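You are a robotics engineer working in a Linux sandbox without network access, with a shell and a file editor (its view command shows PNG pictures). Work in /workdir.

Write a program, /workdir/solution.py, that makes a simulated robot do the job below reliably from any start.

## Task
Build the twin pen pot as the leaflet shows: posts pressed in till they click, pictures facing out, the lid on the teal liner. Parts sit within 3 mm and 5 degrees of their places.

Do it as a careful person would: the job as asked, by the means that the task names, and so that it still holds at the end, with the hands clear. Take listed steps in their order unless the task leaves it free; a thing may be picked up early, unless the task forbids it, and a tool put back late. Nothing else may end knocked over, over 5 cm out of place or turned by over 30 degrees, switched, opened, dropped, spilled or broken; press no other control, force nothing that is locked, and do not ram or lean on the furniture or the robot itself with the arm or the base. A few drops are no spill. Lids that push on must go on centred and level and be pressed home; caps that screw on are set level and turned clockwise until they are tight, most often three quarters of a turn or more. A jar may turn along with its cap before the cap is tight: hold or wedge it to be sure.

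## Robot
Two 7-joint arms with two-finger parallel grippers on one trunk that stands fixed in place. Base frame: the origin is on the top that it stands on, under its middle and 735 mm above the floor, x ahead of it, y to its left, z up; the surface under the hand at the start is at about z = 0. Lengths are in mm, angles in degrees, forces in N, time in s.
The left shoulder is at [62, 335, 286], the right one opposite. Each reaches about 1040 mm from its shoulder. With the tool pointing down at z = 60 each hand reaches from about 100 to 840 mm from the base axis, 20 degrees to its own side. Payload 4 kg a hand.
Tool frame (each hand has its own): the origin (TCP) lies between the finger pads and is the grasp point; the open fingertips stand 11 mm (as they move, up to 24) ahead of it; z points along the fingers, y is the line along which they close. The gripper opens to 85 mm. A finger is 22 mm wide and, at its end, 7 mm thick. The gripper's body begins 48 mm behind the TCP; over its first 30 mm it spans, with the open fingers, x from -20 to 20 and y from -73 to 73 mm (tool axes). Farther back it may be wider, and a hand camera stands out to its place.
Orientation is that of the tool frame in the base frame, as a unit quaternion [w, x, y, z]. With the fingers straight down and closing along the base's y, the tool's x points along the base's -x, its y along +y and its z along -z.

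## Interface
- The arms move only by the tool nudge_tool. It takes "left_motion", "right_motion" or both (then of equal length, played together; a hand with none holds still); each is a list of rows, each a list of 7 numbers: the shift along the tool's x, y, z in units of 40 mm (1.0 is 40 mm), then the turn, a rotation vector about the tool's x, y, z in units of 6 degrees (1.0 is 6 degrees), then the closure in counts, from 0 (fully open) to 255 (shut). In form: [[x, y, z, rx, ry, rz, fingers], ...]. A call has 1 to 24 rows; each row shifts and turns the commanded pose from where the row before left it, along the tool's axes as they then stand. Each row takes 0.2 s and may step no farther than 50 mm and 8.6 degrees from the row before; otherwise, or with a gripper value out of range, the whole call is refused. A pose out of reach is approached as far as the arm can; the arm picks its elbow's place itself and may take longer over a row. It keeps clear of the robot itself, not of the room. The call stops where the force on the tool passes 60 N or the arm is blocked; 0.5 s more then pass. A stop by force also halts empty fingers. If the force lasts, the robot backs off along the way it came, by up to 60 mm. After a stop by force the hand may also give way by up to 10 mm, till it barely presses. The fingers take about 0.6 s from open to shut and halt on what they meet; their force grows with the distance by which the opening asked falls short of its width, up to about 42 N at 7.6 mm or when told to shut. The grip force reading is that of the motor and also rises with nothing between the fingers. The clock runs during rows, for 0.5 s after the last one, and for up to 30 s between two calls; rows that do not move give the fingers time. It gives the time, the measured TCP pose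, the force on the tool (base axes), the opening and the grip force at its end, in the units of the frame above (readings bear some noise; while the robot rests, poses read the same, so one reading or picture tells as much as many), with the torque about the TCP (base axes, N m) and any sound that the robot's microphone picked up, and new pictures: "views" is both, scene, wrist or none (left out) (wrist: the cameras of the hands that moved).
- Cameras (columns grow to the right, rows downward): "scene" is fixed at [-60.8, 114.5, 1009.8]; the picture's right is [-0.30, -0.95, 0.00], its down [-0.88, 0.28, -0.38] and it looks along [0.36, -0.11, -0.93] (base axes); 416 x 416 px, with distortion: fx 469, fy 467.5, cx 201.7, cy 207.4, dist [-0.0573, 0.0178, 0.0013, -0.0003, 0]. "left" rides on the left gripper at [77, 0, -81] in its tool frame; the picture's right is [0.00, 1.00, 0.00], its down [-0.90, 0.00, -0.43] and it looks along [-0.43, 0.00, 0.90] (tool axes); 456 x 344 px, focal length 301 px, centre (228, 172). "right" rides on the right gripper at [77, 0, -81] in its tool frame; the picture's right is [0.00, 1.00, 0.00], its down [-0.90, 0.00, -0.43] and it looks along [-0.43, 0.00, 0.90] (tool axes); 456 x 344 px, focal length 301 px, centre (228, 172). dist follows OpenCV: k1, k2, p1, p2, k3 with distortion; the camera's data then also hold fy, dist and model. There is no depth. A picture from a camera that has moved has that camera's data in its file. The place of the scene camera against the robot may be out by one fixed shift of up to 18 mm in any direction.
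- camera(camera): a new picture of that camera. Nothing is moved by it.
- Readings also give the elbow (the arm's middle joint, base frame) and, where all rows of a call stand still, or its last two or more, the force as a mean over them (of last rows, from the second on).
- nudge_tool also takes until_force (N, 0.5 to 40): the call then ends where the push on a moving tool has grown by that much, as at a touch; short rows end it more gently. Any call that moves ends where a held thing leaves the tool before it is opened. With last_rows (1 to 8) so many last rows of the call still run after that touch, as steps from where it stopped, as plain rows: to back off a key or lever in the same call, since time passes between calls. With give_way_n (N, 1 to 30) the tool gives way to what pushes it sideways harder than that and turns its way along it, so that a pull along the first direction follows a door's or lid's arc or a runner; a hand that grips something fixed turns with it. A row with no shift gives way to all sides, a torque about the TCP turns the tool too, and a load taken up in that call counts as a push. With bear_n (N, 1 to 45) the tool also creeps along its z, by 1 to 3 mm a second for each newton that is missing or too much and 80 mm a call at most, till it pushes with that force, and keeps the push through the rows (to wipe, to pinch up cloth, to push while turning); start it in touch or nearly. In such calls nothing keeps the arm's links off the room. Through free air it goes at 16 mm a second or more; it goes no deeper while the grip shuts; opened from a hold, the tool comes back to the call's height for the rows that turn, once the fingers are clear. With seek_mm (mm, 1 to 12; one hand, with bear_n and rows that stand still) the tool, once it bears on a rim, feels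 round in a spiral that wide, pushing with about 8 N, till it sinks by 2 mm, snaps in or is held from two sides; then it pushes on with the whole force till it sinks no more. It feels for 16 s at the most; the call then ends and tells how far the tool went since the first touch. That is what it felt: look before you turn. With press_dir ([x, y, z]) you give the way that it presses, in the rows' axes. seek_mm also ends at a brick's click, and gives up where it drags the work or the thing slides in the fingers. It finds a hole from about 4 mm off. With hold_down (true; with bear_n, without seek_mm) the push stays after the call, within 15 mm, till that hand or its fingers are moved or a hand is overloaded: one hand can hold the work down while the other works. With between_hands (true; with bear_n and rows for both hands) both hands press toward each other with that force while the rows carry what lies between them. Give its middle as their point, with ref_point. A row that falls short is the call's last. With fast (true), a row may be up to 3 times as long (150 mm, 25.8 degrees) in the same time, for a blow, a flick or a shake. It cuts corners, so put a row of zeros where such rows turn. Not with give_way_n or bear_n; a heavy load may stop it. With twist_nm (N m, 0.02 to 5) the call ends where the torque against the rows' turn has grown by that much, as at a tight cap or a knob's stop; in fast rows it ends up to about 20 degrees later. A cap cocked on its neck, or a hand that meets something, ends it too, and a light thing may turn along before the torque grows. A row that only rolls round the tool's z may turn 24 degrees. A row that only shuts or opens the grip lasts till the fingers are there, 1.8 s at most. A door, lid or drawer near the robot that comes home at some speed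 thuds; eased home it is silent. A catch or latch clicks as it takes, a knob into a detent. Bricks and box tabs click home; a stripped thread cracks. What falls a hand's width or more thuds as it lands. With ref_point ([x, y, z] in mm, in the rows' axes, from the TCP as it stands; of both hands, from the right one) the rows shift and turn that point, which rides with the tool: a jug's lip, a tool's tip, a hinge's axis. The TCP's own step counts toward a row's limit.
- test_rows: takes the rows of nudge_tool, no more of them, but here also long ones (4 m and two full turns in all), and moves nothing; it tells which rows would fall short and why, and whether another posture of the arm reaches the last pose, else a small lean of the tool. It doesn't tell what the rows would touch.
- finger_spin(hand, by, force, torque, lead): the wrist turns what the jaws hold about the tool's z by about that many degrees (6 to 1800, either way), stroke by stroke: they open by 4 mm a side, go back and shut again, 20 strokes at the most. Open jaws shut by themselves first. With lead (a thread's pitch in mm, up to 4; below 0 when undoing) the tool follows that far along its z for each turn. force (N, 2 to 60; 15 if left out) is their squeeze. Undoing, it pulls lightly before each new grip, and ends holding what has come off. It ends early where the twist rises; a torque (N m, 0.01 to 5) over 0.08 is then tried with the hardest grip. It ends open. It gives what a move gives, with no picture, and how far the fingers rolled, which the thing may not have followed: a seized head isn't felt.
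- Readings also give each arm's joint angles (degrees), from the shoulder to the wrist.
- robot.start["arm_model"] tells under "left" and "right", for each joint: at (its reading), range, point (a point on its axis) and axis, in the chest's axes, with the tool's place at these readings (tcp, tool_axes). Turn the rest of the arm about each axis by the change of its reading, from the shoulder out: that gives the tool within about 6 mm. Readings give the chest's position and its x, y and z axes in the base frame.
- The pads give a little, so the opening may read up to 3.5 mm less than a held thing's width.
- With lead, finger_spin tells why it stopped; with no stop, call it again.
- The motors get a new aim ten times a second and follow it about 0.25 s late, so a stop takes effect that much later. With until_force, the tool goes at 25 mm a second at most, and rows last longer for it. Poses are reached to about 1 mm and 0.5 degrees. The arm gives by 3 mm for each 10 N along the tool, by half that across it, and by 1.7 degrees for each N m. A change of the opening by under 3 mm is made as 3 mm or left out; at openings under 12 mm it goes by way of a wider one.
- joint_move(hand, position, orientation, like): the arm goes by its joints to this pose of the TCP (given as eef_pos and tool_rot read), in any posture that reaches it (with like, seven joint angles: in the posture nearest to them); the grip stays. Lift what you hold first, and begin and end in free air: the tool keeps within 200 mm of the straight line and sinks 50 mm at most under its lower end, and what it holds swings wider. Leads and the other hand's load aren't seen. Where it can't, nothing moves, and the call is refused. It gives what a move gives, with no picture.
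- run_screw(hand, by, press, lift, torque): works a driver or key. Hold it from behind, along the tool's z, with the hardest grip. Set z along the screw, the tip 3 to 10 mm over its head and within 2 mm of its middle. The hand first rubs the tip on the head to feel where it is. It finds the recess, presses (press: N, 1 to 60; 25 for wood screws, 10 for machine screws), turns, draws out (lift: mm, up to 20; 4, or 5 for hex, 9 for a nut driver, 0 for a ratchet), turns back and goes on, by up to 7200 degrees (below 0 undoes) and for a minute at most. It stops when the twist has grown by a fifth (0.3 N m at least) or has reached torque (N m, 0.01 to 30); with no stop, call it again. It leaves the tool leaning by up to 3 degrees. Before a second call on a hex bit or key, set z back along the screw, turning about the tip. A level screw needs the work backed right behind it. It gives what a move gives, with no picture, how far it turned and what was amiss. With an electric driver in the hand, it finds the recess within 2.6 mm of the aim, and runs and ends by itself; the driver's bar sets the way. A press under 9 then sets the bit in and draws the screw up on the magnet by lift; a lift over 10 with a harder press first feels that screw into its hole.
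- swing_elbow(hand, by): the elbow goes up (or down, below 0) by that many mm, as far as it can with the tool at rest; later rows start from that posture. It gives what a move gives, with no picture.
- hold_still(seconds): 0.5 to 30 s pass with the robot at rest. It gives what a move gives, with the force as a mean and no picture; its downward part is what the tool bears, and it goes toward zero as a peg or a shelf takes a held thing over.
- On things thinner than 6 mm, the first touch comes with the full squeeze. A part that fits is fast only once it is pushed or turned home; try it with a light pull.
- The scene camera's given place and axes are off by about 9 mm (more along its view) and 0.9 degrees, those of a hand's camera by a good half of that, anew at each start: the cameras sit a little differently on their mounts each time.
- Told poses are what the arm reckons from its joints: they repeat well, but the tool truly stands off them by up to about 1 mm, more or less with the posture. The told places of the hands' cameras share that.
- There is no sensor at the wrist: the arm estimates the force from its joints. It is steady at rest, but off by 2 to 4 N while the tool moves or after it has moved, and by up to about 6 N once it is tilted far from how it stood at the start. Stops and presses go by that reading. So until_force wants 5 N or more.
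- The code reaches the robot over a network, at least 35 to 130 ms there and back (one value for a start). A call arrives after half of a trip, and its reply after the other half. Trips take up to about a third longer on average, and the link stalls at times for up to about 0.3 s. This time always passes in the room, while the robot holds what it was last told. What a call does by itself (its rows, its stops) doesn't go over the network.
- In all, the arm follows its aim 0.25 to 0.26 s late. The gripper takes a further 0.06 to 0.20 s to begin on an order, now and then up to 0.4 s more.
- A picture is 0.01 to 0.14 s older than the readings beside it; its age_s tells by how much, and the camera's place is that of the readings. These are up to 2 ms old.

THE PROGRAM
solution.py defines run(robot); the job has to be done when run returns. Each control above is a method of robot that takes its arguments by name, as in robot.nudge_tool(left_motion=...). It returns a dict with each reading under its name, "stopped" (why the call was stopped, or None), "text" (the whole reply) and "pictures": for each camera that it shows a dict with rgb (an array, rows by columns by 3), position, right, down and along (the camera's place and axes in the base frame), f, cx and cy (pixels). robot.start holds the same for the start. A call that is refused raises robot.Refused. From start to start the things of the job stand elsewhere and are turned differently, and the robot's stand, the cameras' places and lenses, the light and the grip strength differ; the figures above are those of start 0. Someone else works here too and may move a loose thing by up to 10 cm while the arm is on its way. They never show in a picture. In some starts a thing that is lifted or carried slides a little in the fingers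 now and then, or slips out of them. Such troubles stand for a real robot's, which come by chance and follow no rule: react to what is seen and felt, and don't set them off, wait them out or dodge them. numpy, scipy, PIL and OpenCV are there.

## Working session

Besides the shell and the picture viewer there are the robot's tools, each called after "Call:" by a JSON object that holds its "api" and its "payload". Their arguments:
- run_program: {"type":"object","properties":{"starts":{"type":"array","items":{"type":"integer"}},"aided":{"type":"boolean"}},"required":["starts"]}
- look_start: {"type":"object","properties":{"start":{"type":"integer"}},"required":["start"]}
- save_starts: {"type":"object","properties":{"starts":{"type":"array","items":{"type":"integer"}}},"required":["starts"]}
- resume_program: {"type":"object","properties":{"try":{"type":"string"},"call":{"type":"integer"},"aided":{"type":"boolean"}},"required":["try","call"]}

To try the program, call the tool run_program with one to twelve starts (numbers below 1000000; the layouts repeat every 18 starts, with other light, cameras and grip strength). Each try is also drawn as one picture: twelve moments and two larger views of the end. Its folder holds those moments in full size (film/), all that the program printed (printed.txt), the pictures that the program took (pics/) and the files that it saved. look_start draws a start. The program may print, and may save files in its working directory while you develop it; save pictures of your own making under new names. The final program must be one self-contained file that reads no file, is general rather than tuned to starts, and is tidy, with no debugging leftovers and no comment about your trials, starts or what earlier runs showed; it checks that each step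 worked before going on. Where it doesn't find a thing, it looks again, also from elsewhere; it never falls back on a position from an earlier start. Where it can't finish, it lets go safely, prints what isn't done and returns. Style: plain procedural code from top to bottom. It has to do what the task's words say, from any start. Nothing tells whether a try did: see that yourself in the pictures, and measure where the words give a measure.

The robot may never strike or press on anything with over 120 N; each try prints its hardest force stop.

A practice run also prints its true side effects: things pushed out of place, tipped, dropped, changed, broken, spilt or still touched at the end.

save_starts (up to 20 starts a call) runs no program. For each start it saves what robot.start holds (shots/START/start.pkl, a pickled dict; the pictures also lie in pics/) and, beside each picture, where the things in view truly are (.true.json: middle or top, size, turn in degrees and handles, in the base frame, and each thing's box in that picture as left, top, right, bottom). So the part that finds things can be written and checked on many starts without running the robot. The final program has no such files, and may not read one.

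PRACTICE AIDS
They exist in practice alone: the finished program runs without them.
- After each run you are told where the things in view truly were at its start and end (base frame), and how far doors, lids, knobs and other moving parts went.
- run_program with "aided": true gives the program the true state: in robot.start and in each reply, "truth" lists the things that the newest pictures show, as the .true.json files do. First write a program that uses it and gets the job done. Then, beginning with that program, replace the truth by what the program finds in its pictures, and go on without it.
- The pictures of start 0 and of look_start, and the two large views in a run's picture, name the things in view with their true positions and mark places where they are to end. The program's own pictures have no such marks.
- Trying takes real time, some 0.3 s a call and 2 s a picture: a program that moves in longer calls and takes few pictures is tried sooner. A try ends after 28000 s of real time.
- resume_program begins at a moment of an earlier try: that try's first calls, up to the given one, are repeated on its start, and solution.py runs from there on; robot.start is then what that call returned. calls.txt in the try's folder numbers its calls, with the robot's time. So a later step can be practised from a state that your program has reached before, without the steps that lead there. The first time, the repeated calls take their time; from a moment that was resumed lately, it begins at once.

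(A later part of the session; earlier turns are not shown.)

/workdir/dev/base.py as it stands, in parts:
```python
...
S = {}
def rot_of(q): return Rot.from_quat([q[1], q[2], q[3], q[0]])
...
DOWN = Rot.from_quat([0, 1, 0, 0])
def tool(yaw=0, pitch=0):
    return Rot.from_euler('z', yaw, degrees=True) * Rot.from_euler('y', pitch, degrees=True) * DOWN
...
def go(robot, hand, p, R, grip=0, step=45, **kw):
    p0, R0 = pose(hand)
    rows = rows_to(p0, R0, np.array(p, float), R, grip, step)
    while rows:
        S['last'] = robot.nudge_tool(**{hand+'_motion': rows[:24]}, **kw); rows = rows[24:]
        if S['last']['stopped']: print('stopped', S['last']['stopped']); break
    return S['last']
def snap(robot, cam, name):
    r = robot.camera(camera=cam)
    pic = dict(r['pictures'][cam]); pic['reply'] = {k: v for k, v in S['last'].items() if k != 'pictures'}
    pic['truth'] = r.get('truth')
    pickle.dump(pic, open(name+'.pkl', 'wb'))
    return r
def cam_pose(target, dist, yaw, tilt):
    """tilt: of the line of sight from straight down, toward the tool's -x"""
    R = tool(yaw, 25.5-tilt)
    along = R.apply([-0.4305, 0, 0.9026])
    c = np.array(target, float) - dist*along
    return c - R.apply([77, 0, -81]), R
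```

Call:
{"api": "run_program", "payload": {"starts": [0], "aided": true}}

```text
start 0: the program ran to its end; ended at 36 s after 33 calls; force stops 0; side effects: none; picture: runs/004_start0/film.png
truly, at the start (base frame, mm): pen pot plinth middle [310.0, 98.0, 22.0], turned -90.0 degrees; picture panel middle [445.0, -170.0, 44.0], turned -90.0 degrees; picture panel middle [385.0, -170.0, 44.0], turned -90.0 degrees; picture panel middle [325.0, -170.0, 44.0], turned -90.0 degrees; picture panel middle [265.0, -170.0, 44.0], turned -90.0 degrees; pink panel middle [445.0, -262.0, 44.0], turned -90.0 degrees; pink panel middle [385.0, -262.0, 44.0], turned -90.0 degrees; pink panel middle [325.0, -262.0, 44.0], turned -90.0 degrees; white top frame middle [435.0, 255.0, 24.0], turned -90.0 degrees; red liner middle [435.0, 124.0, 53.0], turned -90.0 degrees; teal liner middle [435.0, 44.0, 53.0], turned -90.0 degrees; liner lid middle [255.0, -262.0, 21.0], turned -90.0 degrees; grooved post middle [280.0, 232.0, 54.0], turned -90.0 degrees; grooved post middle [280.0, 280.0, 54.0], turned -90.0 degrees; grooved post middle [280.0, 328.0, 54.0], turned -90.0 degrees; grooved post middle [335.0, 232.0, 54.0], turned -90.0 degrees
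truly, at the end (base frame, mm): pen pot plinth middle [310.0, 98.0, 22.0], turned -90.0 degrees; picture panel middle [445.0, -170.0, 44.0], turned -90.0 degrees; picture panel middle [385.0, -170.0, 44.0], turned -90.0 degrees; picture panel middle [325.0, -170.0, 44.0], turned -90.0 degrees; picture panel middle [265.0, -170.0, 44.0], turned -90.0 degrees; pink panel middle [445.0, -262.0, 44.0], turned -90.0 degrees; pink panel middle [385.0, -262.0, 44.0], turned -90.0 degrees; pink panel middle [325.0, -262.0, 44.0], turned -90.0 degrees; white top frame middle [435.0, 255.0, 24.0], turned -90.0 degrees; red liner middle [435.0, 124.0, 53.0], turned -90.0 degrees; teal liner middle [435.0, 44.0, 53.0], turned -90.0 degrees; liner lid middle [255.0, -262.0, 21.0], turned -90.0 degrees; grooved post middle [280.0, 232.0, 54.0], turned -90.0 degrees; grooved post middle [280.0, 280.0, 54.0], turned -90.0 degrees; grooved post middle [280.0, 328.0, 54.0], turned -90.0 degrees; grooved post middle [335.0, 232.0, 54.0], turned -90.0 degrees
ripper_width: 85.2
left_grasp_force: 0.0
left_joint angles: [18.6, 29.0, 64.0, 80.8, -25.9, 86.0, -135.8]
left_elbow: [261.2, 272.0, 651.1]
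right_eef_pos: [411.2, 0.7, 318.8]
right_tool_rot: [0.168, 0.002, 0.986, 0.0]
right_contact_force: [-0.1, -0.2, -0.3]
right_wrist_torque: [0.05, -0.28, -0.11]
right_gripper_width: 85.2
right_grasp_force: 0.0
right_joint angles: [49.1, 15.4, -4.9, 89.6, 18.6, 64.6, 119.6]
right_elbow: [136.9, -249.9, 691.8]
right joints allow a turn about the tool's z of: [360.0, -60.0]
chest position: [0.0, -0.1, 285.8]
chest axes: [[1.0, 0.0, 0.0], [0.0, 1.0, 0.0], [0.0, 0.0, 1.0]]
dict_keys(['stopped', 'text', 'taken', 'truth', 'pictures']) dict_keys(['stopped', 'text', 'time', 'left_eef_pos', 'left_tool_rot', 'left_contact_force', 'left_wrist_torque', 'left_gripper_width', 'left_grasp_force', 'left_joint angles', 'left_elbow', 'right_eef_pos', 'right_tool_rot', 'right_contact_force', 'right_wrist_torque', 'right_gripper_width', 'right_grasp_force', 'right_joint angles', 'right_elbow', "right joints allow a turn about the tool's z of", 'chest position', 'chest axes', 'truth', 'pictures'])
leaf1 [544. 100. 245.] [543.5, 99.9, 243.6] [46.2, 39.9, -4.7, 63.8, 19.8, 64.8, 124.3]
leaf2 [544.   0. 245.] [543.0, 0.2, 245.6] [38.2, 29.9, -4.2, 81.5, 18.3, 54.8, 129.6]
leaf3 [ 544. -100.  245.] [544.6, -100.5, 245.0] [26.5, 23.0, -6.0, 92.9, 16.4, 48.7, 139.3]
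leaf4 [ 517. -100.  191.] [517.9, -100.1, 191.4] [24.7, 28.2, -7.0, 92.9, 10.7, 51.1, 143.2]
leaf5 [517.  50. 191.] [516.7, 50.6, 190.7] [39.9, 39.3, -6.1, 72.7, 12.1, 61.9, 130.4]
over [305.   0. 453.] [307.4, 0.1, 454.3] [37.4, 23.5, -14.0, 52.4, -7.1, 114.5, 126.6]
plinth [333.  98. 171.] [332.0, 98.5, 170.4] [41.8, 44.3, -12.6, 71.0, -7.4, 78.6, 130.6]
liners [461.  84. 193.] [461.3, 83.8, 194.9] [35.1, 55.7, -11.8, 42.4, -4.3, 97.6, 136.6]
pan1 [ 426. -216.  174.] [426.5, -214.8, 173.1] [7.1, 33.5, -9.9, 90.9, -0.4, 75.8, 163.7]
pan2 [ 316. -216.  174.] [316.3, -217.6, 173.5] [8.6, 21.5, -11.4, 111.9, -2.5, 65.9, 161.9]
pan3 [ 243. -216.  159.] [244.3, -215.2, 159.8] [-42.2, 21.4, -105.7, 145.1, 49.9, 46.0, 79.2]
over2 [ 324. -200.  345.] [323.3, -201.2, 345.2] [-32.9, 41.2, -100.4, 91.2, 26.3, 101.8, 111.9]
frame [456. 255. 183.] [456.2, 254.2, 183.2] [40.2, 44.0, 56.9, 87.2, -30.6, 88.9, -158.7]
posts [342. 280. 172.] [342.5, 280.5, 171.4] [45.8, 36.5, 59.8, 107.6, -24.8, 80.7, -154.2]
posts2 [260. 280. 169.] [269.3, 280.6, 170.9] [149.4, 11.8, 146.9, 145.0, -10.3, 35.2, -174.7]
```

```bash
cd /workdir; ls runs/004_start0 runs/004_start0/pics; head -c 1500 runs/004_start0/calls.txt; cat > dev/mont.py <<'EOF'
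import sys,pickle,cv2,numpy as np
# mont.py out scale cols files...
out,sc,cols=sys.argv[1],float(sys.argv[2]),int(sys.argv[3])
ims=[]
for f in sys.argv[4:]:
    im=pickle.load(open(f,'rb'))['rgb'][:,:,::-1] if f.endswith('pkl') else cv2.imread(f)
    im=cv2.resize(im,None,fx=sc,fy=sc,interpolation=cv2.INTER_CUBIC)
    cv2.putText(im,f.split('/')[-1][:-4],(3,14),0,0.5,(0,255,255),1)
    ims.append(im)
h=max(i.shape[0] for i in ims);w=max(i.shape[1] for i in ims)
W=np.zeros((h*((len(ims)+cols-1)//cols),w*cols,3),np.uint8)
for k,i in enumerate(ims): W[h*(k//cols):h*(k//cols)+i.shape[0],w*(k%cols):w*(k%cols)+i.shape[1]]=i
cv2.imwrite(out,W)
EOF
python3 - <<'EOF'
import pickle,cv2,numpy as np
ims=[cv2.resize(pickle.load(open(f'/workdir/runs/004_start0/{n}.pkl','rb'))['rgb'][::-1,::-1,::-1],None,fx=2,fy=2,interpolation=cv2.INTER_CUBIC) for n in ['leaf','leaf1','leaf2','leaf3','leaf4','leaf5']]
ims=[cv2.convertScaleAbs(i,alpha=1.3) for i in ims]
cv2.imwrite('/workdir/pics/a.png',np.vstack([np.hstack(ims[:2]),np.hstack(ims[2:4])]))
cv2.imwrite('/workdir/pics/b.png',np.hstack(ims[4:]))
EOF
```

```text
runs/004_start0:
calls.txt
film
film.png
frame.pkl
leaf.pkl
leaf1.pkl
leaf2.pkl
leaf3.pkl
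leaf4.pkl
leaf5.pkl
liners.pkl
over.pkl
over2.pkl
pan1.pkl
pan2.pkl
pan3.pkl
pics
plinth.pkl
posts.pkl
posts2.pkl
printed.txt
scene.pkl
solution.py

runs/004_start0/pics:
000_left.json
000_left.png
000_right.json
000_right.png
000_scene.json
000_scene.png
002_right.json
002_right.png
004_right.json
004_right.png
006_right.json
006_right.png
009_right.json
009_right.png
011_right.json
011_right.png
013_right.json
013_right.png
016_right.json
016_right.png
018_right.json
018_right.png
020_right.json
020_right.png
023_right.json
023_right.png
025_right.json
025_right.png
028_right.json
028_right.png
030_right.json
030_right.png
032_left.json
032_left.png
035_left.json
035_left.png
037_left.json
037_left.png
038_scene.json
038_scene.png
1 1.2 s nudge_tool
2 1.3 s camera
3 3.1 s nudge_tool
4 3.2 s camera
5 4.6 s nudge_tool
6 4.8 s camera
7 6.0 s nudge_tool
8 6.2 s camera
9 7.2 s nudge_tool
10 7.3 s camera
11 8.9 s nudge_tool
12 9.0 s camera
13 11.3 s nudge_tool
14 11.4 s camera
15 13.6 s nudge_tool
16 13.8 s camera
17 15.8 s nudge_tool
18 15.9 s camera
19 18.7 s nudge_tool
20 18.8 s camera
21 20.0 s nudge_tool
22 20.2 s camera
23 24.8 s nudge_tool
24 24.9 s camera
25 27.5 s nudge_tool
26 27.6 s camera
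27 29.6 s nudge_tool
28 29.7 s camera
29 31.8 s nudge_tool
30 31.9 s camera
31 35.8 s nudge_tool
32 35.9 s camera
33 36.0 s camera
```

View /workdir/pics/a.png

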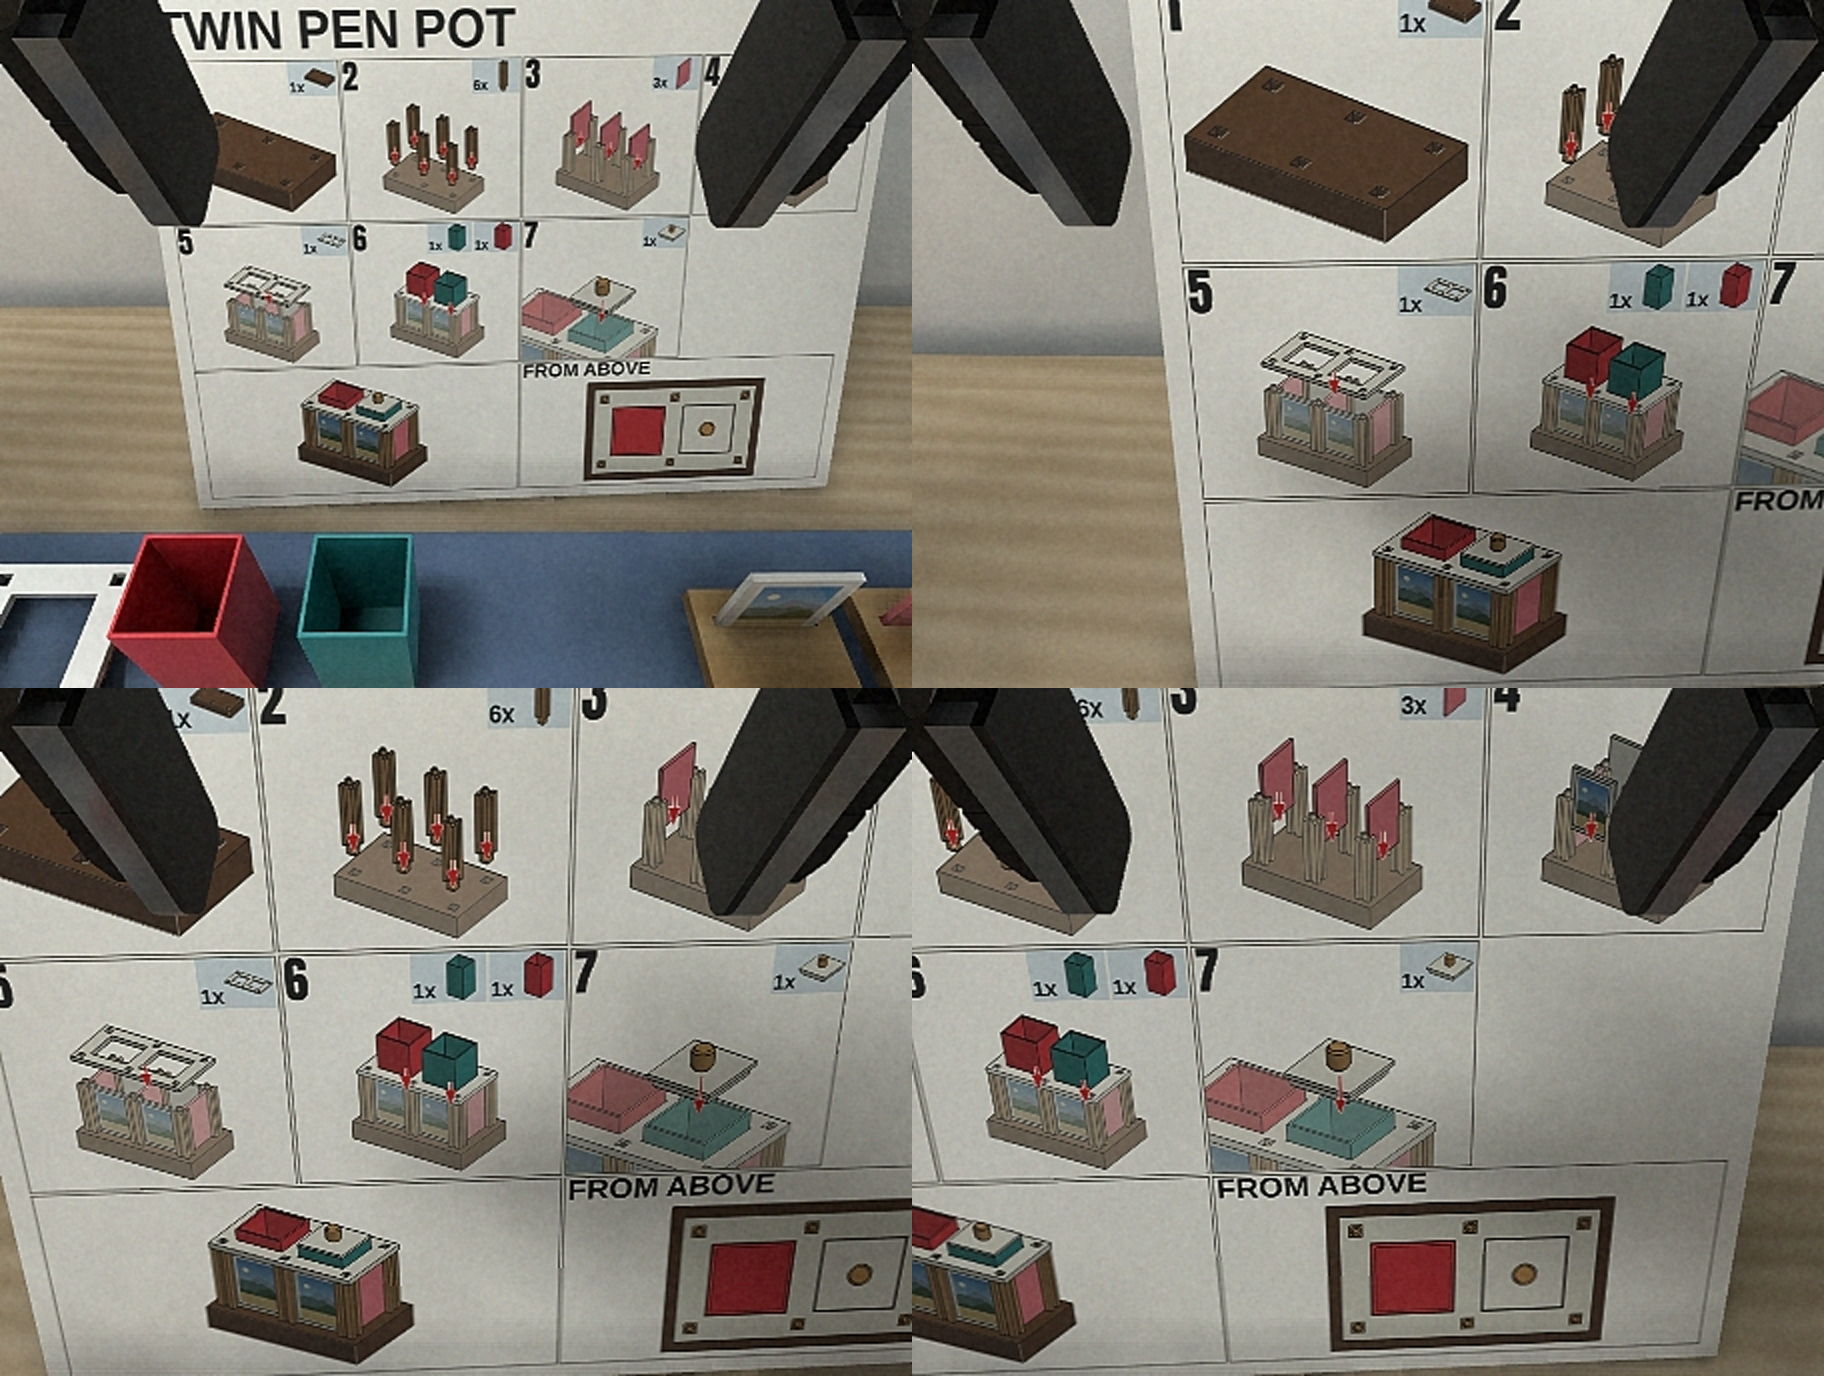

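View /workdir/pics/b.png

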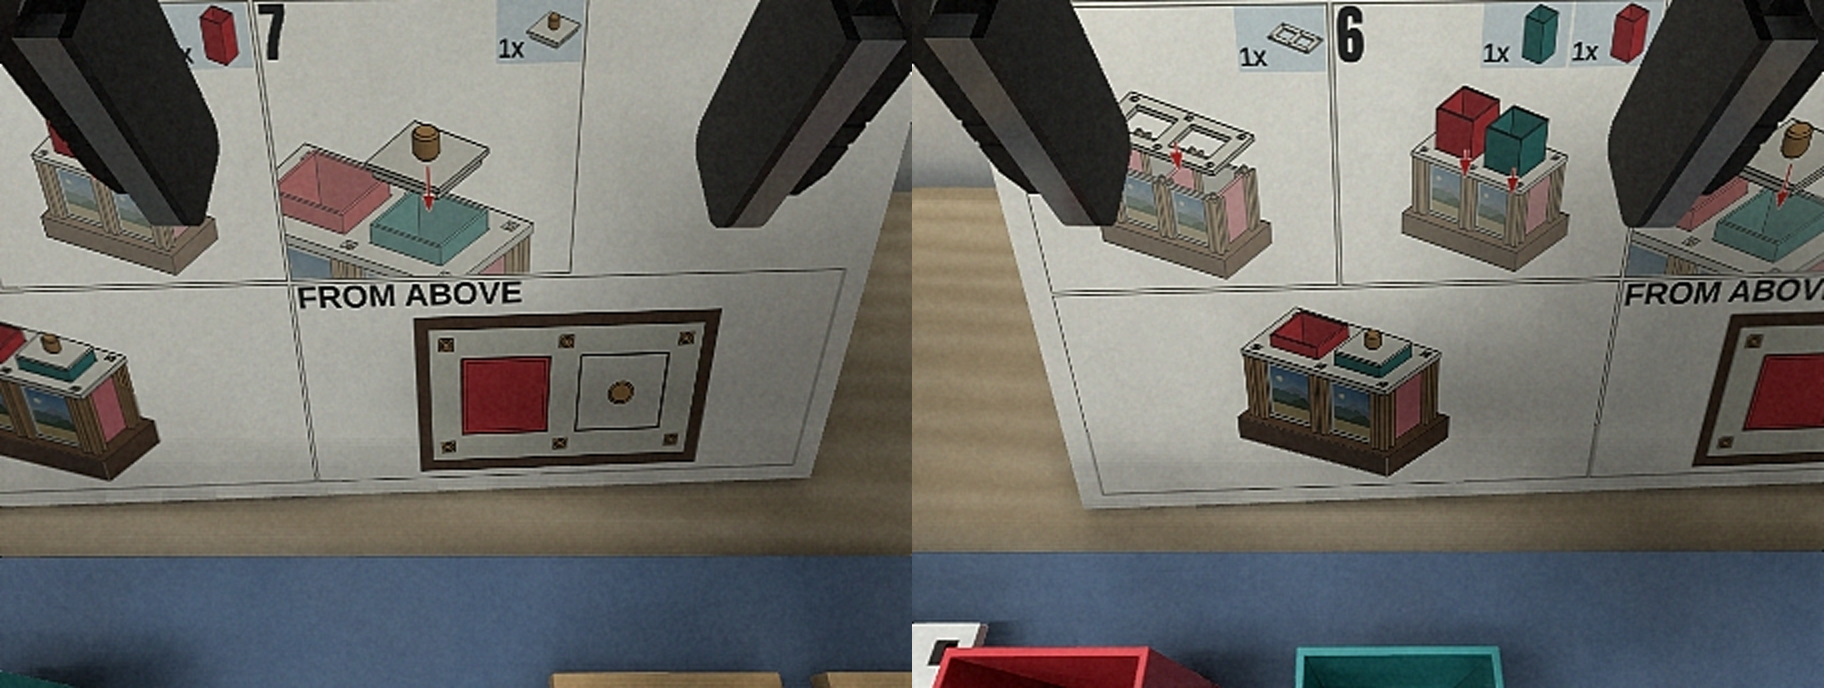

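```bash
cd /workdir; R=runs/004_start0; python3 dev/mont.py pics/a.png 2 2 $R/{over,plinth,frame,posts}.pkl; python3 dev/mont.py pics/b.png 2 2 $R/{posts2,pan2,pan3,liners}.pkl; head -c 3000 $R/printed.txt | tail -c 600
```

```text
rce: [0.0, -0.2, 0.0]
left_wrist_torque: [0.05, 0.0, 0.01]
left_gripper_width: 85.2
left_grasp_force: 0.0
left_joint angles: [18.6, 29.0, 64.0, 80.8, -25.9, 86.0, -135.8]
left_elbow: [261.2, 272.0, 651.1]
right_eef_pos: [411.2, 0.7, 318.8]
right_tool_rot: [0.168, 0.002, 0.986, 0.0]
right_contact_force: [-0.1, -0.2, -0.3]
right_wrist_torque: [0.05, -0.28, -0.11]
right_gripper_width: 85.2
right_grasp_force: 0.0
right_joint angles: [49.1, 15.4, -4.9, 89.6, 18.6, 64.6, 119.6]
right_elbow: [136.9, -249.9, 691.8]
right joints allow a turn about the tool's z of: [360.0, -60.0]
chest position: [0.0, -
```

View /workdir/pics/a.png

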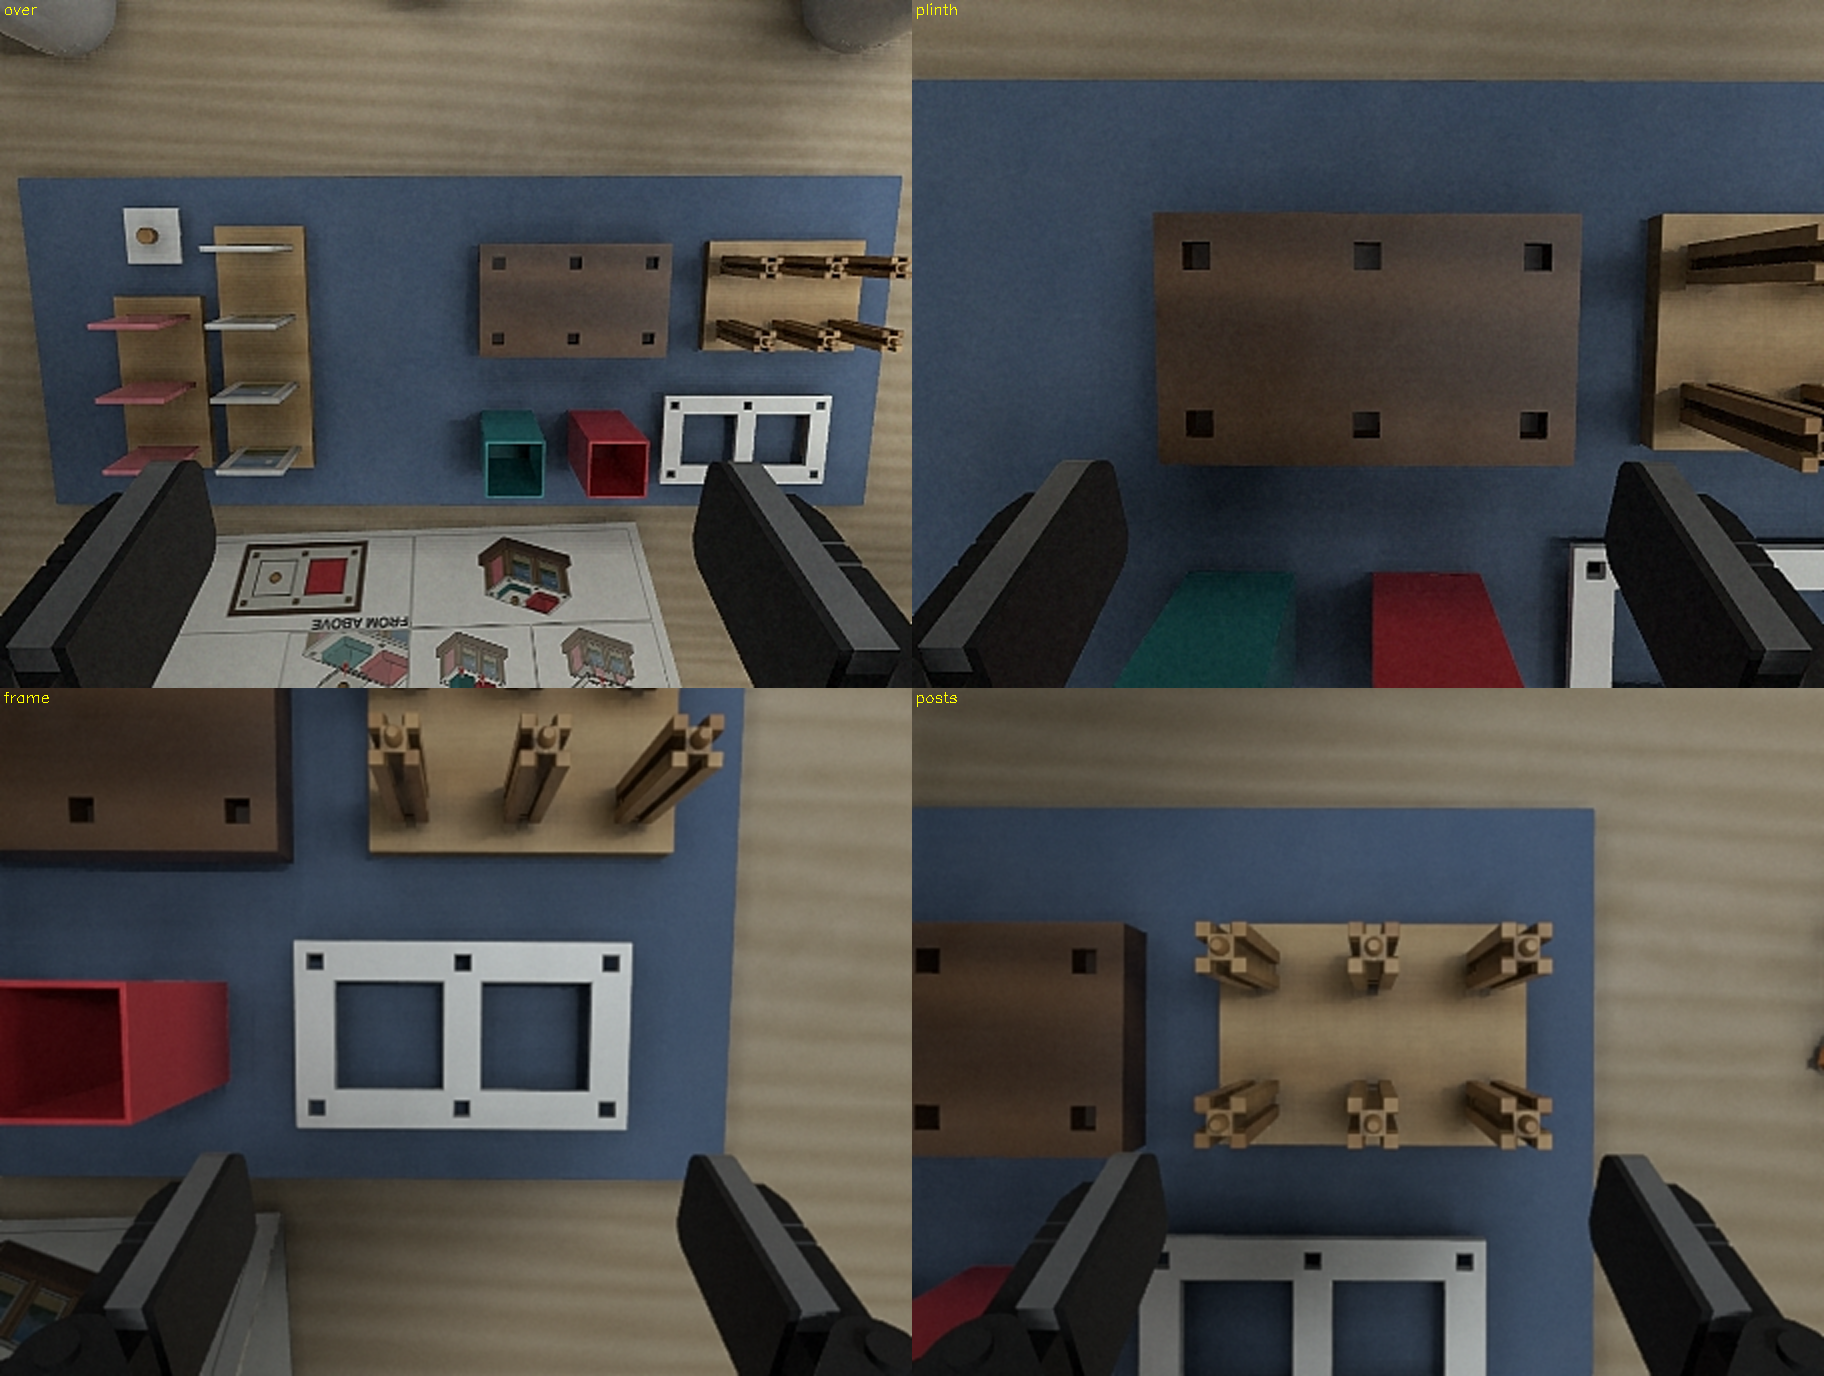

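View /workdir/pics/b.png

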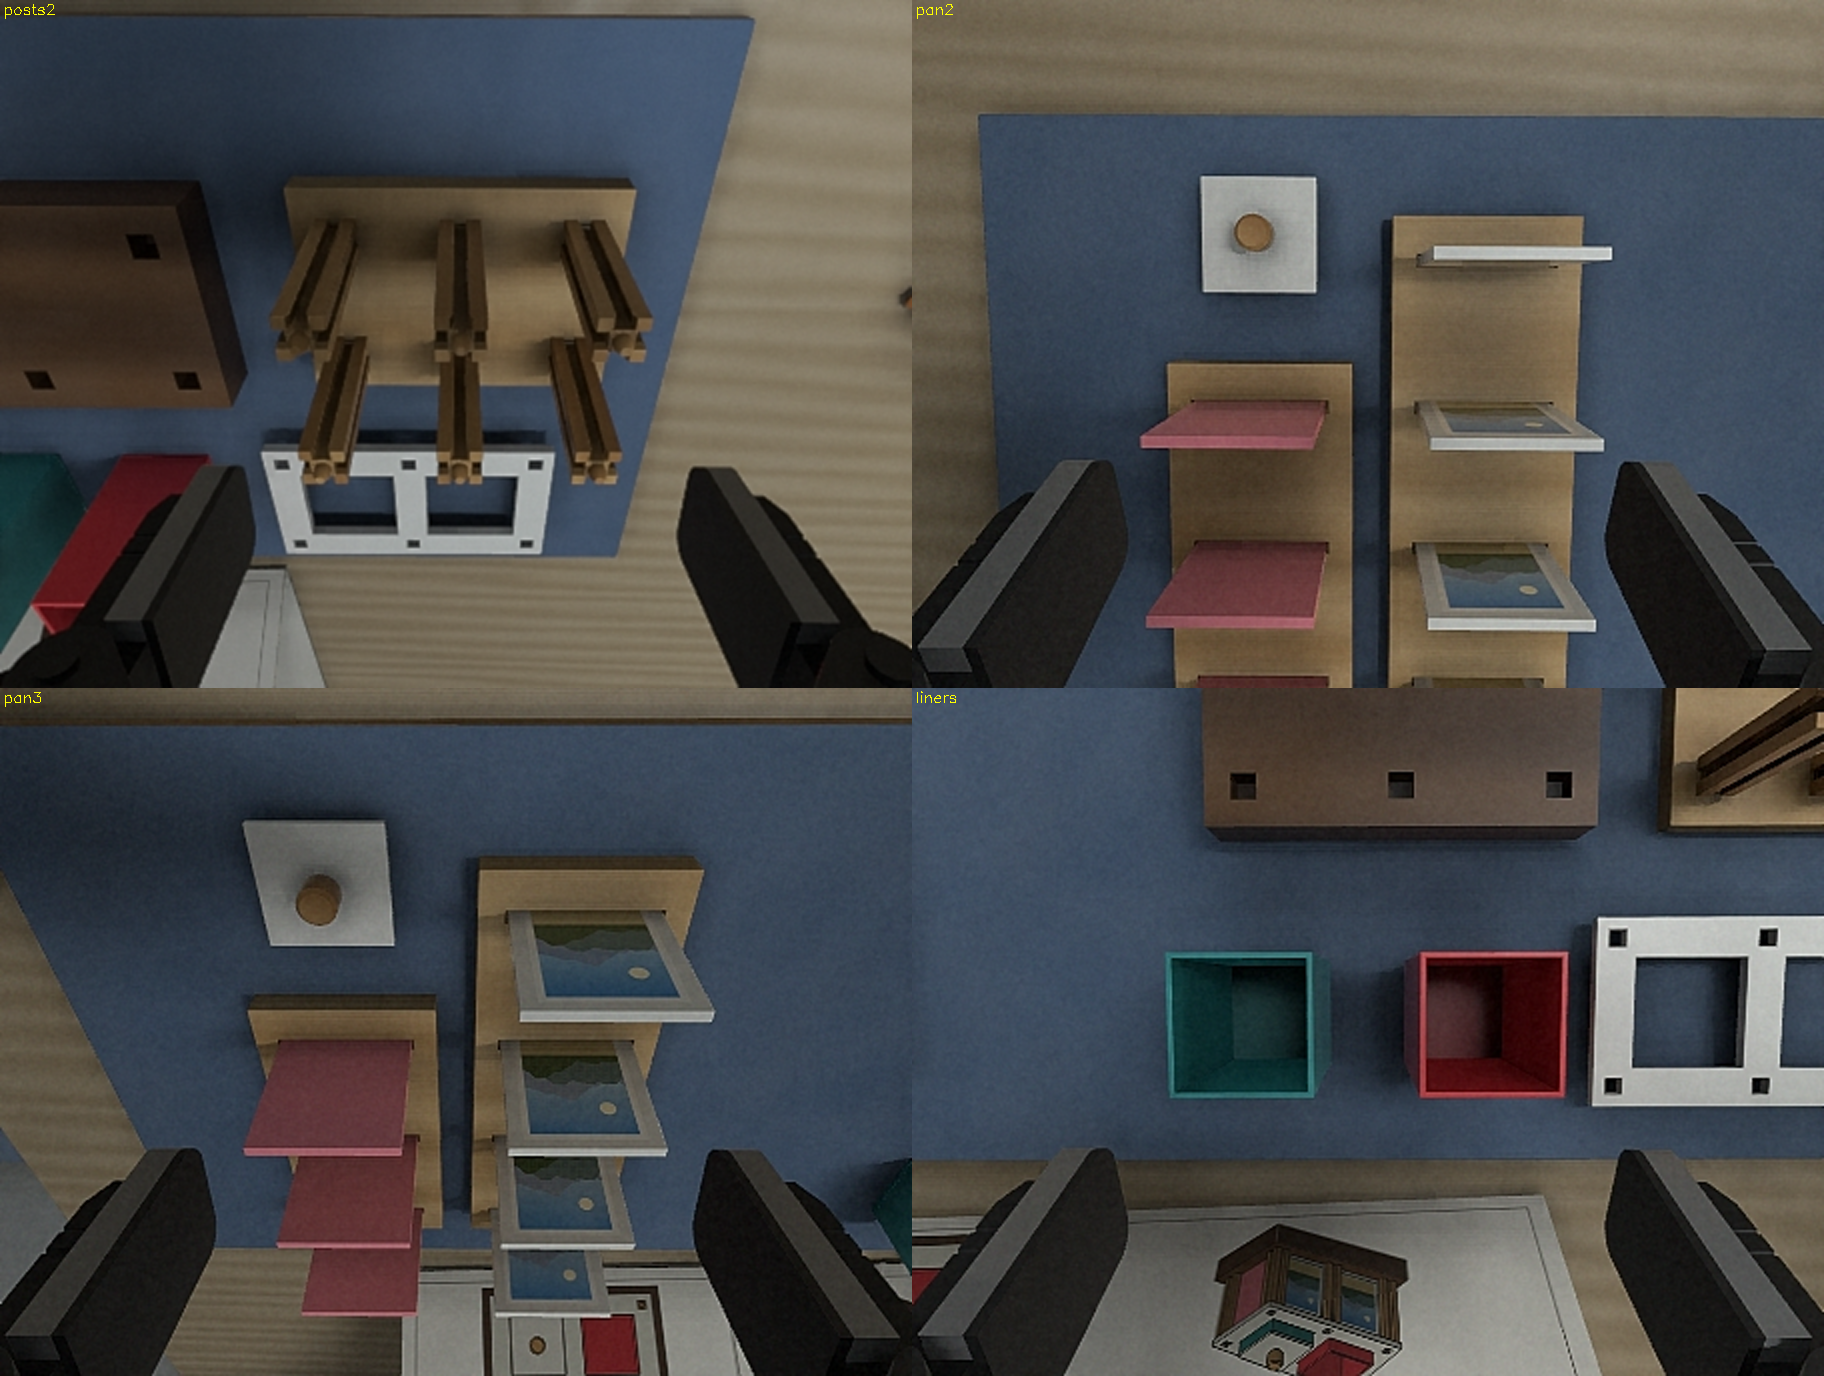

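```bash
cd /workdir; cat >> dev/base.py <<'EOF'
def brief(tag, r, hand='right'):
    S['last'] = r
    extra = [l for l in r['text'].split('\n') if not l.startswith(('left', 'right', 'chest', 'time', 'truth'))]
    R = rot_of(r[hand+'_tool_rot']); e = (R*DOWN.inv()).as_euler('xyz', degrees=True).round(1).tolist()
    print(tag, r['time'], r[hand+'_eef_pos'], e, 'F', r[hand+'_contact_force'], 'w', r[hand+'_gripper_width'], r[hand+'_grasp_force'], r['stopped'] or '', extra or '')
    return r
def still(robot, hand, grip, n=1, **kw):
    S['last'] = robot.nudge_tool(**{hand+'_motion': [[0,0,0,0,0,0,grip]]*n}, **kw); return S['last']
EOF
cat dev/base.py > solution.py; cat >> solution.py <<'EOF'
def run(robot):
    S['last'] = robot.start
    brief('up', go(robot, 'left', [480, 520, 330], tool(0)), 'left')
    for k in range(3):
        brief('dx40', robot.nudge_tool(right_motion=[[1,0,0,0,0,0,0]]))
    brief('still', still(robot, 'right', 0)); brief('still', still(robot, 'right', 0))
    for k in range(3):
        brief('dx.4', robot.nudge_tool(right_motion=[[-.01,0,0,0,0,0,0]]))
    print([(g, still(robot, 'right', g)['right_gripper_width']) for g in (30, 60, 90, 120, 150, 180, 200, 215, 230, 245, 255, 0)])
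    k = 0
    for yaw, tilt, d in [(0, 25.5, 250), (0, 5, 300), (-90, 25.5, 250), (-90, 25.5, 350), (-180, 25.5, 250), (-180, 10, 270), (-270, 25.5, 250), (-135, 25.5, 250), (-45, 25.5, 250)]:
        p, R = cam_pose([310, 98, 35], d, yaw, tilt)
        p = p + R.apply([-25, 0, 0])
        go(robot, 'right', p, R); r = still(robot, 'right', 0); print(p.round(1), yaw, r['right_joint angles']); brief('', r)
        snap(robot, 'right', f'cal{k}'); k += 1
    go(robot, 'right', [280, 232, 150], tool(0), 165); still(robot, 'right', 165)
    snap(robot, 'right', 'hover')
    go(robot, 'right', [280, 232, 90], tool(0), 165, step=15); brief('down', still(robot, 'right', 165))
    snap(robot, 'right', 'down')
    brief('grip', still(robot, 'right', 255, 2))
    snap(robot, 'right', 'grip')
    brief('lift', go(robot, 'right', [280, 232, 110], tool(0), 255, step=5))
    brief('lift', go(robot, 'right', [280, 232, 190], tool(0), 255, step=25))
    go(robot, 'right', [278, 162, 190], tool(0), 255, step=25)
    go(robot, 'right', [278, 162, 130], tool(0), 255, step=25); brief('above', still(robot, 'right', 255))
    r = snap(robot, 'right', 'above'); print([t for t in r['truth'] if 'post' in t['name']])
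    p, R = cam_pose([278, 162, 60], 230, -150, 65)
    print(p)
    go(robot, 'left', [450, 400, 330], tool(-150)); 
    brief('left', go(robot, 'left', p, R), 'left'); print(still(robot, 'left', 0)['left_joint angles'])
    snap(robot, 'left', 'side')
    go(robot, 'right', [278, 162, 118], tool(0), 255, step=5); brief('above', still(robot, 'right', 255))
    snap(robot, 'right', 'above2')
    brief('in', go(robot, 'right', [278, 162, 95], tool(0), 255, step=1.5, until_force=6))
    snap(robot, 'left', 'side2')
    brief('press', still(robot, 'right', 255, 10, bear_n=25))
    snap(robot, 'left', 'side3')
    brief('press', still(robot, 'right', 255, 10, bear_n=45))
    r = snap(robot, 'left', 'side4'); print([t for t in r['truth'] if 'post' in t['name']])
    brief('open', still(robot, 'right', 165, 2))
    brief('up', go(robot, 'right', [278, 162, 190], tool(0), 165, step=25))
    snap(robot, 'left', 'side5')
EOF
```

```text
(no output)
```

Call:
{"api": "run_program", "payload": {"starts": [0], "aided": true}}

```text
start 0: the program ran to its end; ended at 90 s after 78 calls; force stops 0; side effects: none; picture: runs/005_start0/film.png
truly, at the start (base frame, mm): pen pot plinth middle [310.0, 98.0, 22.0], turned -90.0 degrees; picture panel middle [445.0, -170.0, 44.0], turned -90.0 degrees; picture panel middle [385.0, -170.0, 44.0], turned -90.0 degrees; picture panel middle [325.0, -170.0, 44.0], turned -90.0 degrees; picture panel middle [265.0, -170.0, 44.0], turned -90.0 degrees; pink panel middle [445.0, -262.0, 44.0], turned -90.0 degrees; pink panel middle [385.0, -262.0, 44.0], turned -90.0 degrees; pink panel middle [325.0, -262.0, 44.0], turned -90.0 degrees; white top frame middle [435.0, 255.0, 24.0], turned -90.0 degrees; red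 liner middle [435.0, 124.0, 53.0], turned -90.0 degrees; teal liner middle [435.0, 44.0, 53.0], turned -90.0 degrees; liner lid middle [255.0, -262.0, 21.0], turned -90.0 degrees; grooved post middle [280.0, 232.0, 54.0], turned -90.0 degrees; grooved post middle [280.0, 280.0, 54.0], turned -90.0 degrees; grooved post middle [280.0, 328.0, 54.0], turned -90.0 degrees; grooved post middle [335.0, 232.0, 54.0], turned -90.0 degrees
truly, at the end (base frame, mm): pen pot plinth middle [309.0, 98.0, 22.0], turned -90.0 degrees; picture panel middle [445.0, -170.0, 44.0], turned -90.0 degrees; picture panel middle [385.0, -170.0, 44.0], turned -90.0 degrees; picture panel middle [325.0, -170.0, 44.0], turned -90.0 degrees; picture panel middle [265.0, -170.0, 44.0], turned -90.0 degrees; pink panel middle [385.0, -262.0, 44.0], turned -90.0 degrees; pink panel middle [325.0, -262.0, 44.0], turned -90.0 degrees; white top frame middle [435.0, 255.0, 24.0], turned -90.0 degrees; red liner middle [435.0, 124.0, 53.0], turned -90.0 degrees; teal liner middle [435.0, 44.0, 53.0], turned -90.0 degrees; liner lid middle [255.0, -262.0, 21.0], turned -90.0 degrees; grooved post middle [278.0, 162.0, 67.0], turned -90.0 degrees; grooved post middle [280.0, 280.0, 54.0], turned -90.0 degrees; grooved post middle [280.0, 328.0, 54.0], turned -90.0 degrees; grooved post middle [335.0, 232.0, 54.0], turned -90.0 degrees; grooved post middle [335.0, 280.0, 54.0], turned -90.0 degrees
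-0.0] F [0.7, -0.6, -0.8] w 16.1 42.0  
lift 63.5 [280.6, 231.9, 189.2] [-0.2, 0.5, -0.0] F [-0.5, 1.0, 0.0] w 16.1 41.5  
above 66.8 [277.2, 162.0, 129.3] [-0.1, -0.2, 0.0] F [1.0, 0.1, 1.8] w 16.1 42.2  
[{'name': 'grooved post', 'centre': [278.0, 162.0, 93.0], 'size': [16.0, 16.0, 88.0], 'yaw': -90.0, 'tilt': 0, 'foot_top_z': [49.0, 137.0]}, {'name': 'grooved post', 'centre': [280.0, 280.0, 54.0], 'size': [16.0, 16.0, 88.0], 'yaw': -90.0, 'tilt': 0, 'foot_top_z': [10.0, 98.0]}, {'name': 'grooved post', 'centre': [280.0, 328.0, 54.0], 'size': [16.0, 16.0, 88.0], 'yaw': -90.0, 'tilt': 0, 'foot_top_z': [10.0, 98.0]}, {'name': 'grooved post', 'centre': [335.0, 232.0, 54.0], 'size': [16.0, 16.0, 88.0], 'yaw': -90.0, 'tilt': 0, 'foot_top_z': [10.0, 98.0]}]
[362.44920782 210.75677287 143.68286699]
left 73.5 [362.0, 209.8, 143.3] [0.2, -39.7, -150.3] F [0.9, -2.6, 1.0] w 85.2 0.0  
[14.7, 39.2, 19.0, 99.9, -28.4, 82.2, -11.5]
above 76.5 [278.3, 161.8, 118.2] [0.1, 0.2, 0.0] F [-0.3, 0.3, 1.2] w 16.1 42.2  
stopped stopped in row 13 (right hand): the force on the tool changed by as much as was asked; the commanded pose now lies on the row's line, as far along as the tool got
in 79.9 [278.2, 162.6, 104.3] [0.1, 0.2, 0.0] F [-0.1, -0.5, 2.0] w 16.1 41.9 stopped in row 13 (right hand): the force on the tool changed by as much as was asked; the commanded pose now lies on the row's line, as far along as the tool got ["stopped in row 13 (right hand): the force on the tool changed by as much as was asked; the commanded pose now lies on the row's line, as far along as the tool got"]
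press 82.7 [277.8, 162.7, 102.8] [0.1, 0.0, -0.1] F [-1.8, -6.3, 23.5] w 16.1 41.9  ['heard: snap']
press 85.7 [280.2, 163.4, 61.5] [0.3, -0.2, -0.1] F [-2.2, -12.1, 44.7] w 16.1 41.9  
[{'name': 'grooved post', 'centre': [278.0, 163.0, 67.0], 'size': [16.0, 16.0, 88.0], 'yaw': -90.0, 'tilt': 0, 'foot_top_z': [23.0, 110.0]}, {'name': 'grooved post', 'centre': [280.0, 280.0, 54.0], 'size': [16.0, 16.0, 88.0], 'yaw': -90.0, 'tilt': 0, 'foot_top_z': [10.0, 98.0]}, {'name': 'grooved post', 'centre': [280.0, 328.0, 54.0], 'size': [16.0, 16.0, 88.0], 'yaw': -90.0, 'tilt': 0, 'foot_top_z': [10.0, 98.0]}, {'name': 'grooved post', 'centre': [335.0, 232.0, 54.0], 'size': [16.0, 16.0, 88.0], 'yaw': -90.0, 'tilt': 0, 'foot_top_z': [10.0, 98.0]}]
open 88.1 [279.4, 162.4, 62.1] [0.3, -0.1, -0.2] F [1.2, 1.4, 1.8] w 30.0 0.0  
up 90.0 [277.7, 162.4, 164.8] [-0.5, 0.1, 0.3] F [-0.4, 1.2, -0.5] w 30.0 0.0
```

```bash
cd /workdir; R=runs/005_start0; head -32 $R/printed.txt; python3 dev/mont.py pics/a.png 1.5 3 $R/{hover,down,above,above2,side,side2,side3,side4,side5}.pkl
```

```text
up 0.8 [480.5, 520.0, 329.9] [-0.1, -0.1, -0.1] F [0.4, 0.6, -0.8] w 85.2 0.1  
dx40 1.6 [334.8, -34.8, 313.0] [0.0, -0.2, 0.0] F [1.0, 1.9, 0.3] w 85.2 0.1  
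dx40 2.5 [295.0, -34.5, 312.5] [0.0, -0.2, 0.0] F [0.5, 0.0, 0.5] w 85.2 0.1  
dx40 3.3 [254.9, -34.6, 312.3] [0.0, -0.2, 0.0] F [1.0, 1.8, 0.0] w 85.2 0.0  
still 4.1 [255.6, -34.5, 311.9] [0.0, 0.0, 0.0] F [1.3, 1.9, 0.1] w 85.2 0.0  
still 5.0 [255.6, -34.5, 311.9] [0.0, 0.0, 0.0] F [1.2, 1.9, 0.1] w 85.2 0.0  
dx.4 5.8 [255.6, -34.5, 312.0] [0.0, 0.0, 0.0] F [1.2, 1.8, 0.1] w 85.2 0.1  
dx.4 6.6 [255.6, -34.5, 312.0] [0.0, 0.0, 0.0] F [1.2, 1.8, 0.0] w 85.2 0.1  
dx.4 7.4 [256.5, -34.8, 312.3] [0.0, -0.1, 0.0] F [0.6, 2.1, 0.0] w 85.2 0.1  
[(30, 75.1), (60, 65.3), (90, 55.2), (120, 45.1), (150, 35.3), (180, 25.2), (200, 18.0), (215, 13.2), (230, 8.4), (245, 2.9), (255, 0.0), (0, 85.2)]
[304.4  98.  179.6] 0 [53.9, 32.0, -9.9, 88.1, 6.1, 60.5, 114.6]
 25.0 [303.6, 98.2, 179.7] [0.0, 0.0, 0.0] F [0.1, 0.1, 1.2] w 85.2 0.0  
[351.   98.  222.3] 0 [39.7, 43.4, -15.2, 63.0, -5.6, 87.6, 129.0]
 27.9 [351.1, 97.6, 222.3] [-0.1, 20.5, 0.2] F [-0.7, 0.6, 1.0] w 85.2 0.1  
[310.  103.6 179.6] -90 [68.0, 32.3, 12.9, 87.2, -8.0, 61.1, 36.6]
 32.0 [309.5, 104.2, 179.9] [0.1, 0.2, -90.2] F [1.5, 0.0, 1.7] w 85.2 0.1  
[310.  146.7 269.9] -90 [68.8, 33.0, 12.3, 68.3, -6.9, 79.4, 32.7]
 34.2 [310.0, 146.3, 269.5] [-0.0, 0.2, -90.2] F [1.2, 2.0, 1.1] w 85.2 0.1  
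[315.6  98.  179.6] -180 [80.0, 34.9, 34.3, 87.6, -20.8, 64.2, -41.1]
 38.3 [316.4, 97.9, 179.9] [0.2, -0.0, -179.7] F [0.2, 1.7, 0.9] w 85.2 0.0  
[280.2  98.  195.6] -180 [100.5, 30.2, 42.8, 97.6, -7.9, 52.4, -58.9]
 40.2 [279.7, 97.9, 195.7] [0.1, 15.4, 179.8] F [1.3, 0.7, 0.8] w 85.2 0.0  
[310.   92.4 179.6] -270 [92.5, 40.5, 57.0, 89.7, -35.3, 69.5, -119.0]
 44.2 [310.1, 93.2, 179.0] [-0.1, 0.2, 90.1] F [0.6, 1.4, 1.8] w 85.2 0.1  
[314.  102.  179.6] -135 [73.6, 33.3, 23.1, 87.3, -14.2, 62.2, -2.3]
 49.2 [314.1, 101.9, 179.5] [-0.2, 0.1, -135.0] F [0.6, -0.7, 1.5] w 85.2 0.0  
[306.  102.  179.6] -45 [60.1, 32.1, -0.4, 86.9, 0.6, 61.1, 74.4]
 53.2 [306.2, 102.1, 179.9] [-0.1, -0.3, -44.9] F [0.8, 0.4, 0.6] w 85.2 0.1  
down 58.7 [279.6, 232.7, 89.8] [0.1, -0.1, -0.0] F [0.8, 0.0, 2.4] w 30.0 0.0  
grip 60.3 [279.7, 232.7, 90.0] [0.1, -0.1, -0.0] F [0.8, -0.1, 2.4] w 16.1 42.2  
lift 62.1 [280.2, 232.0, 110.7] [0.1, -0.1, -0.0] F [0.7, -0.6, -0.8] w 16.1 42.0  
lift 63.5 [280.6, 231.9, 189.2] [-0.2, 0.5, -0.0] F [-0.5, 1.0, 0.0] w 16.1 41.5  
```

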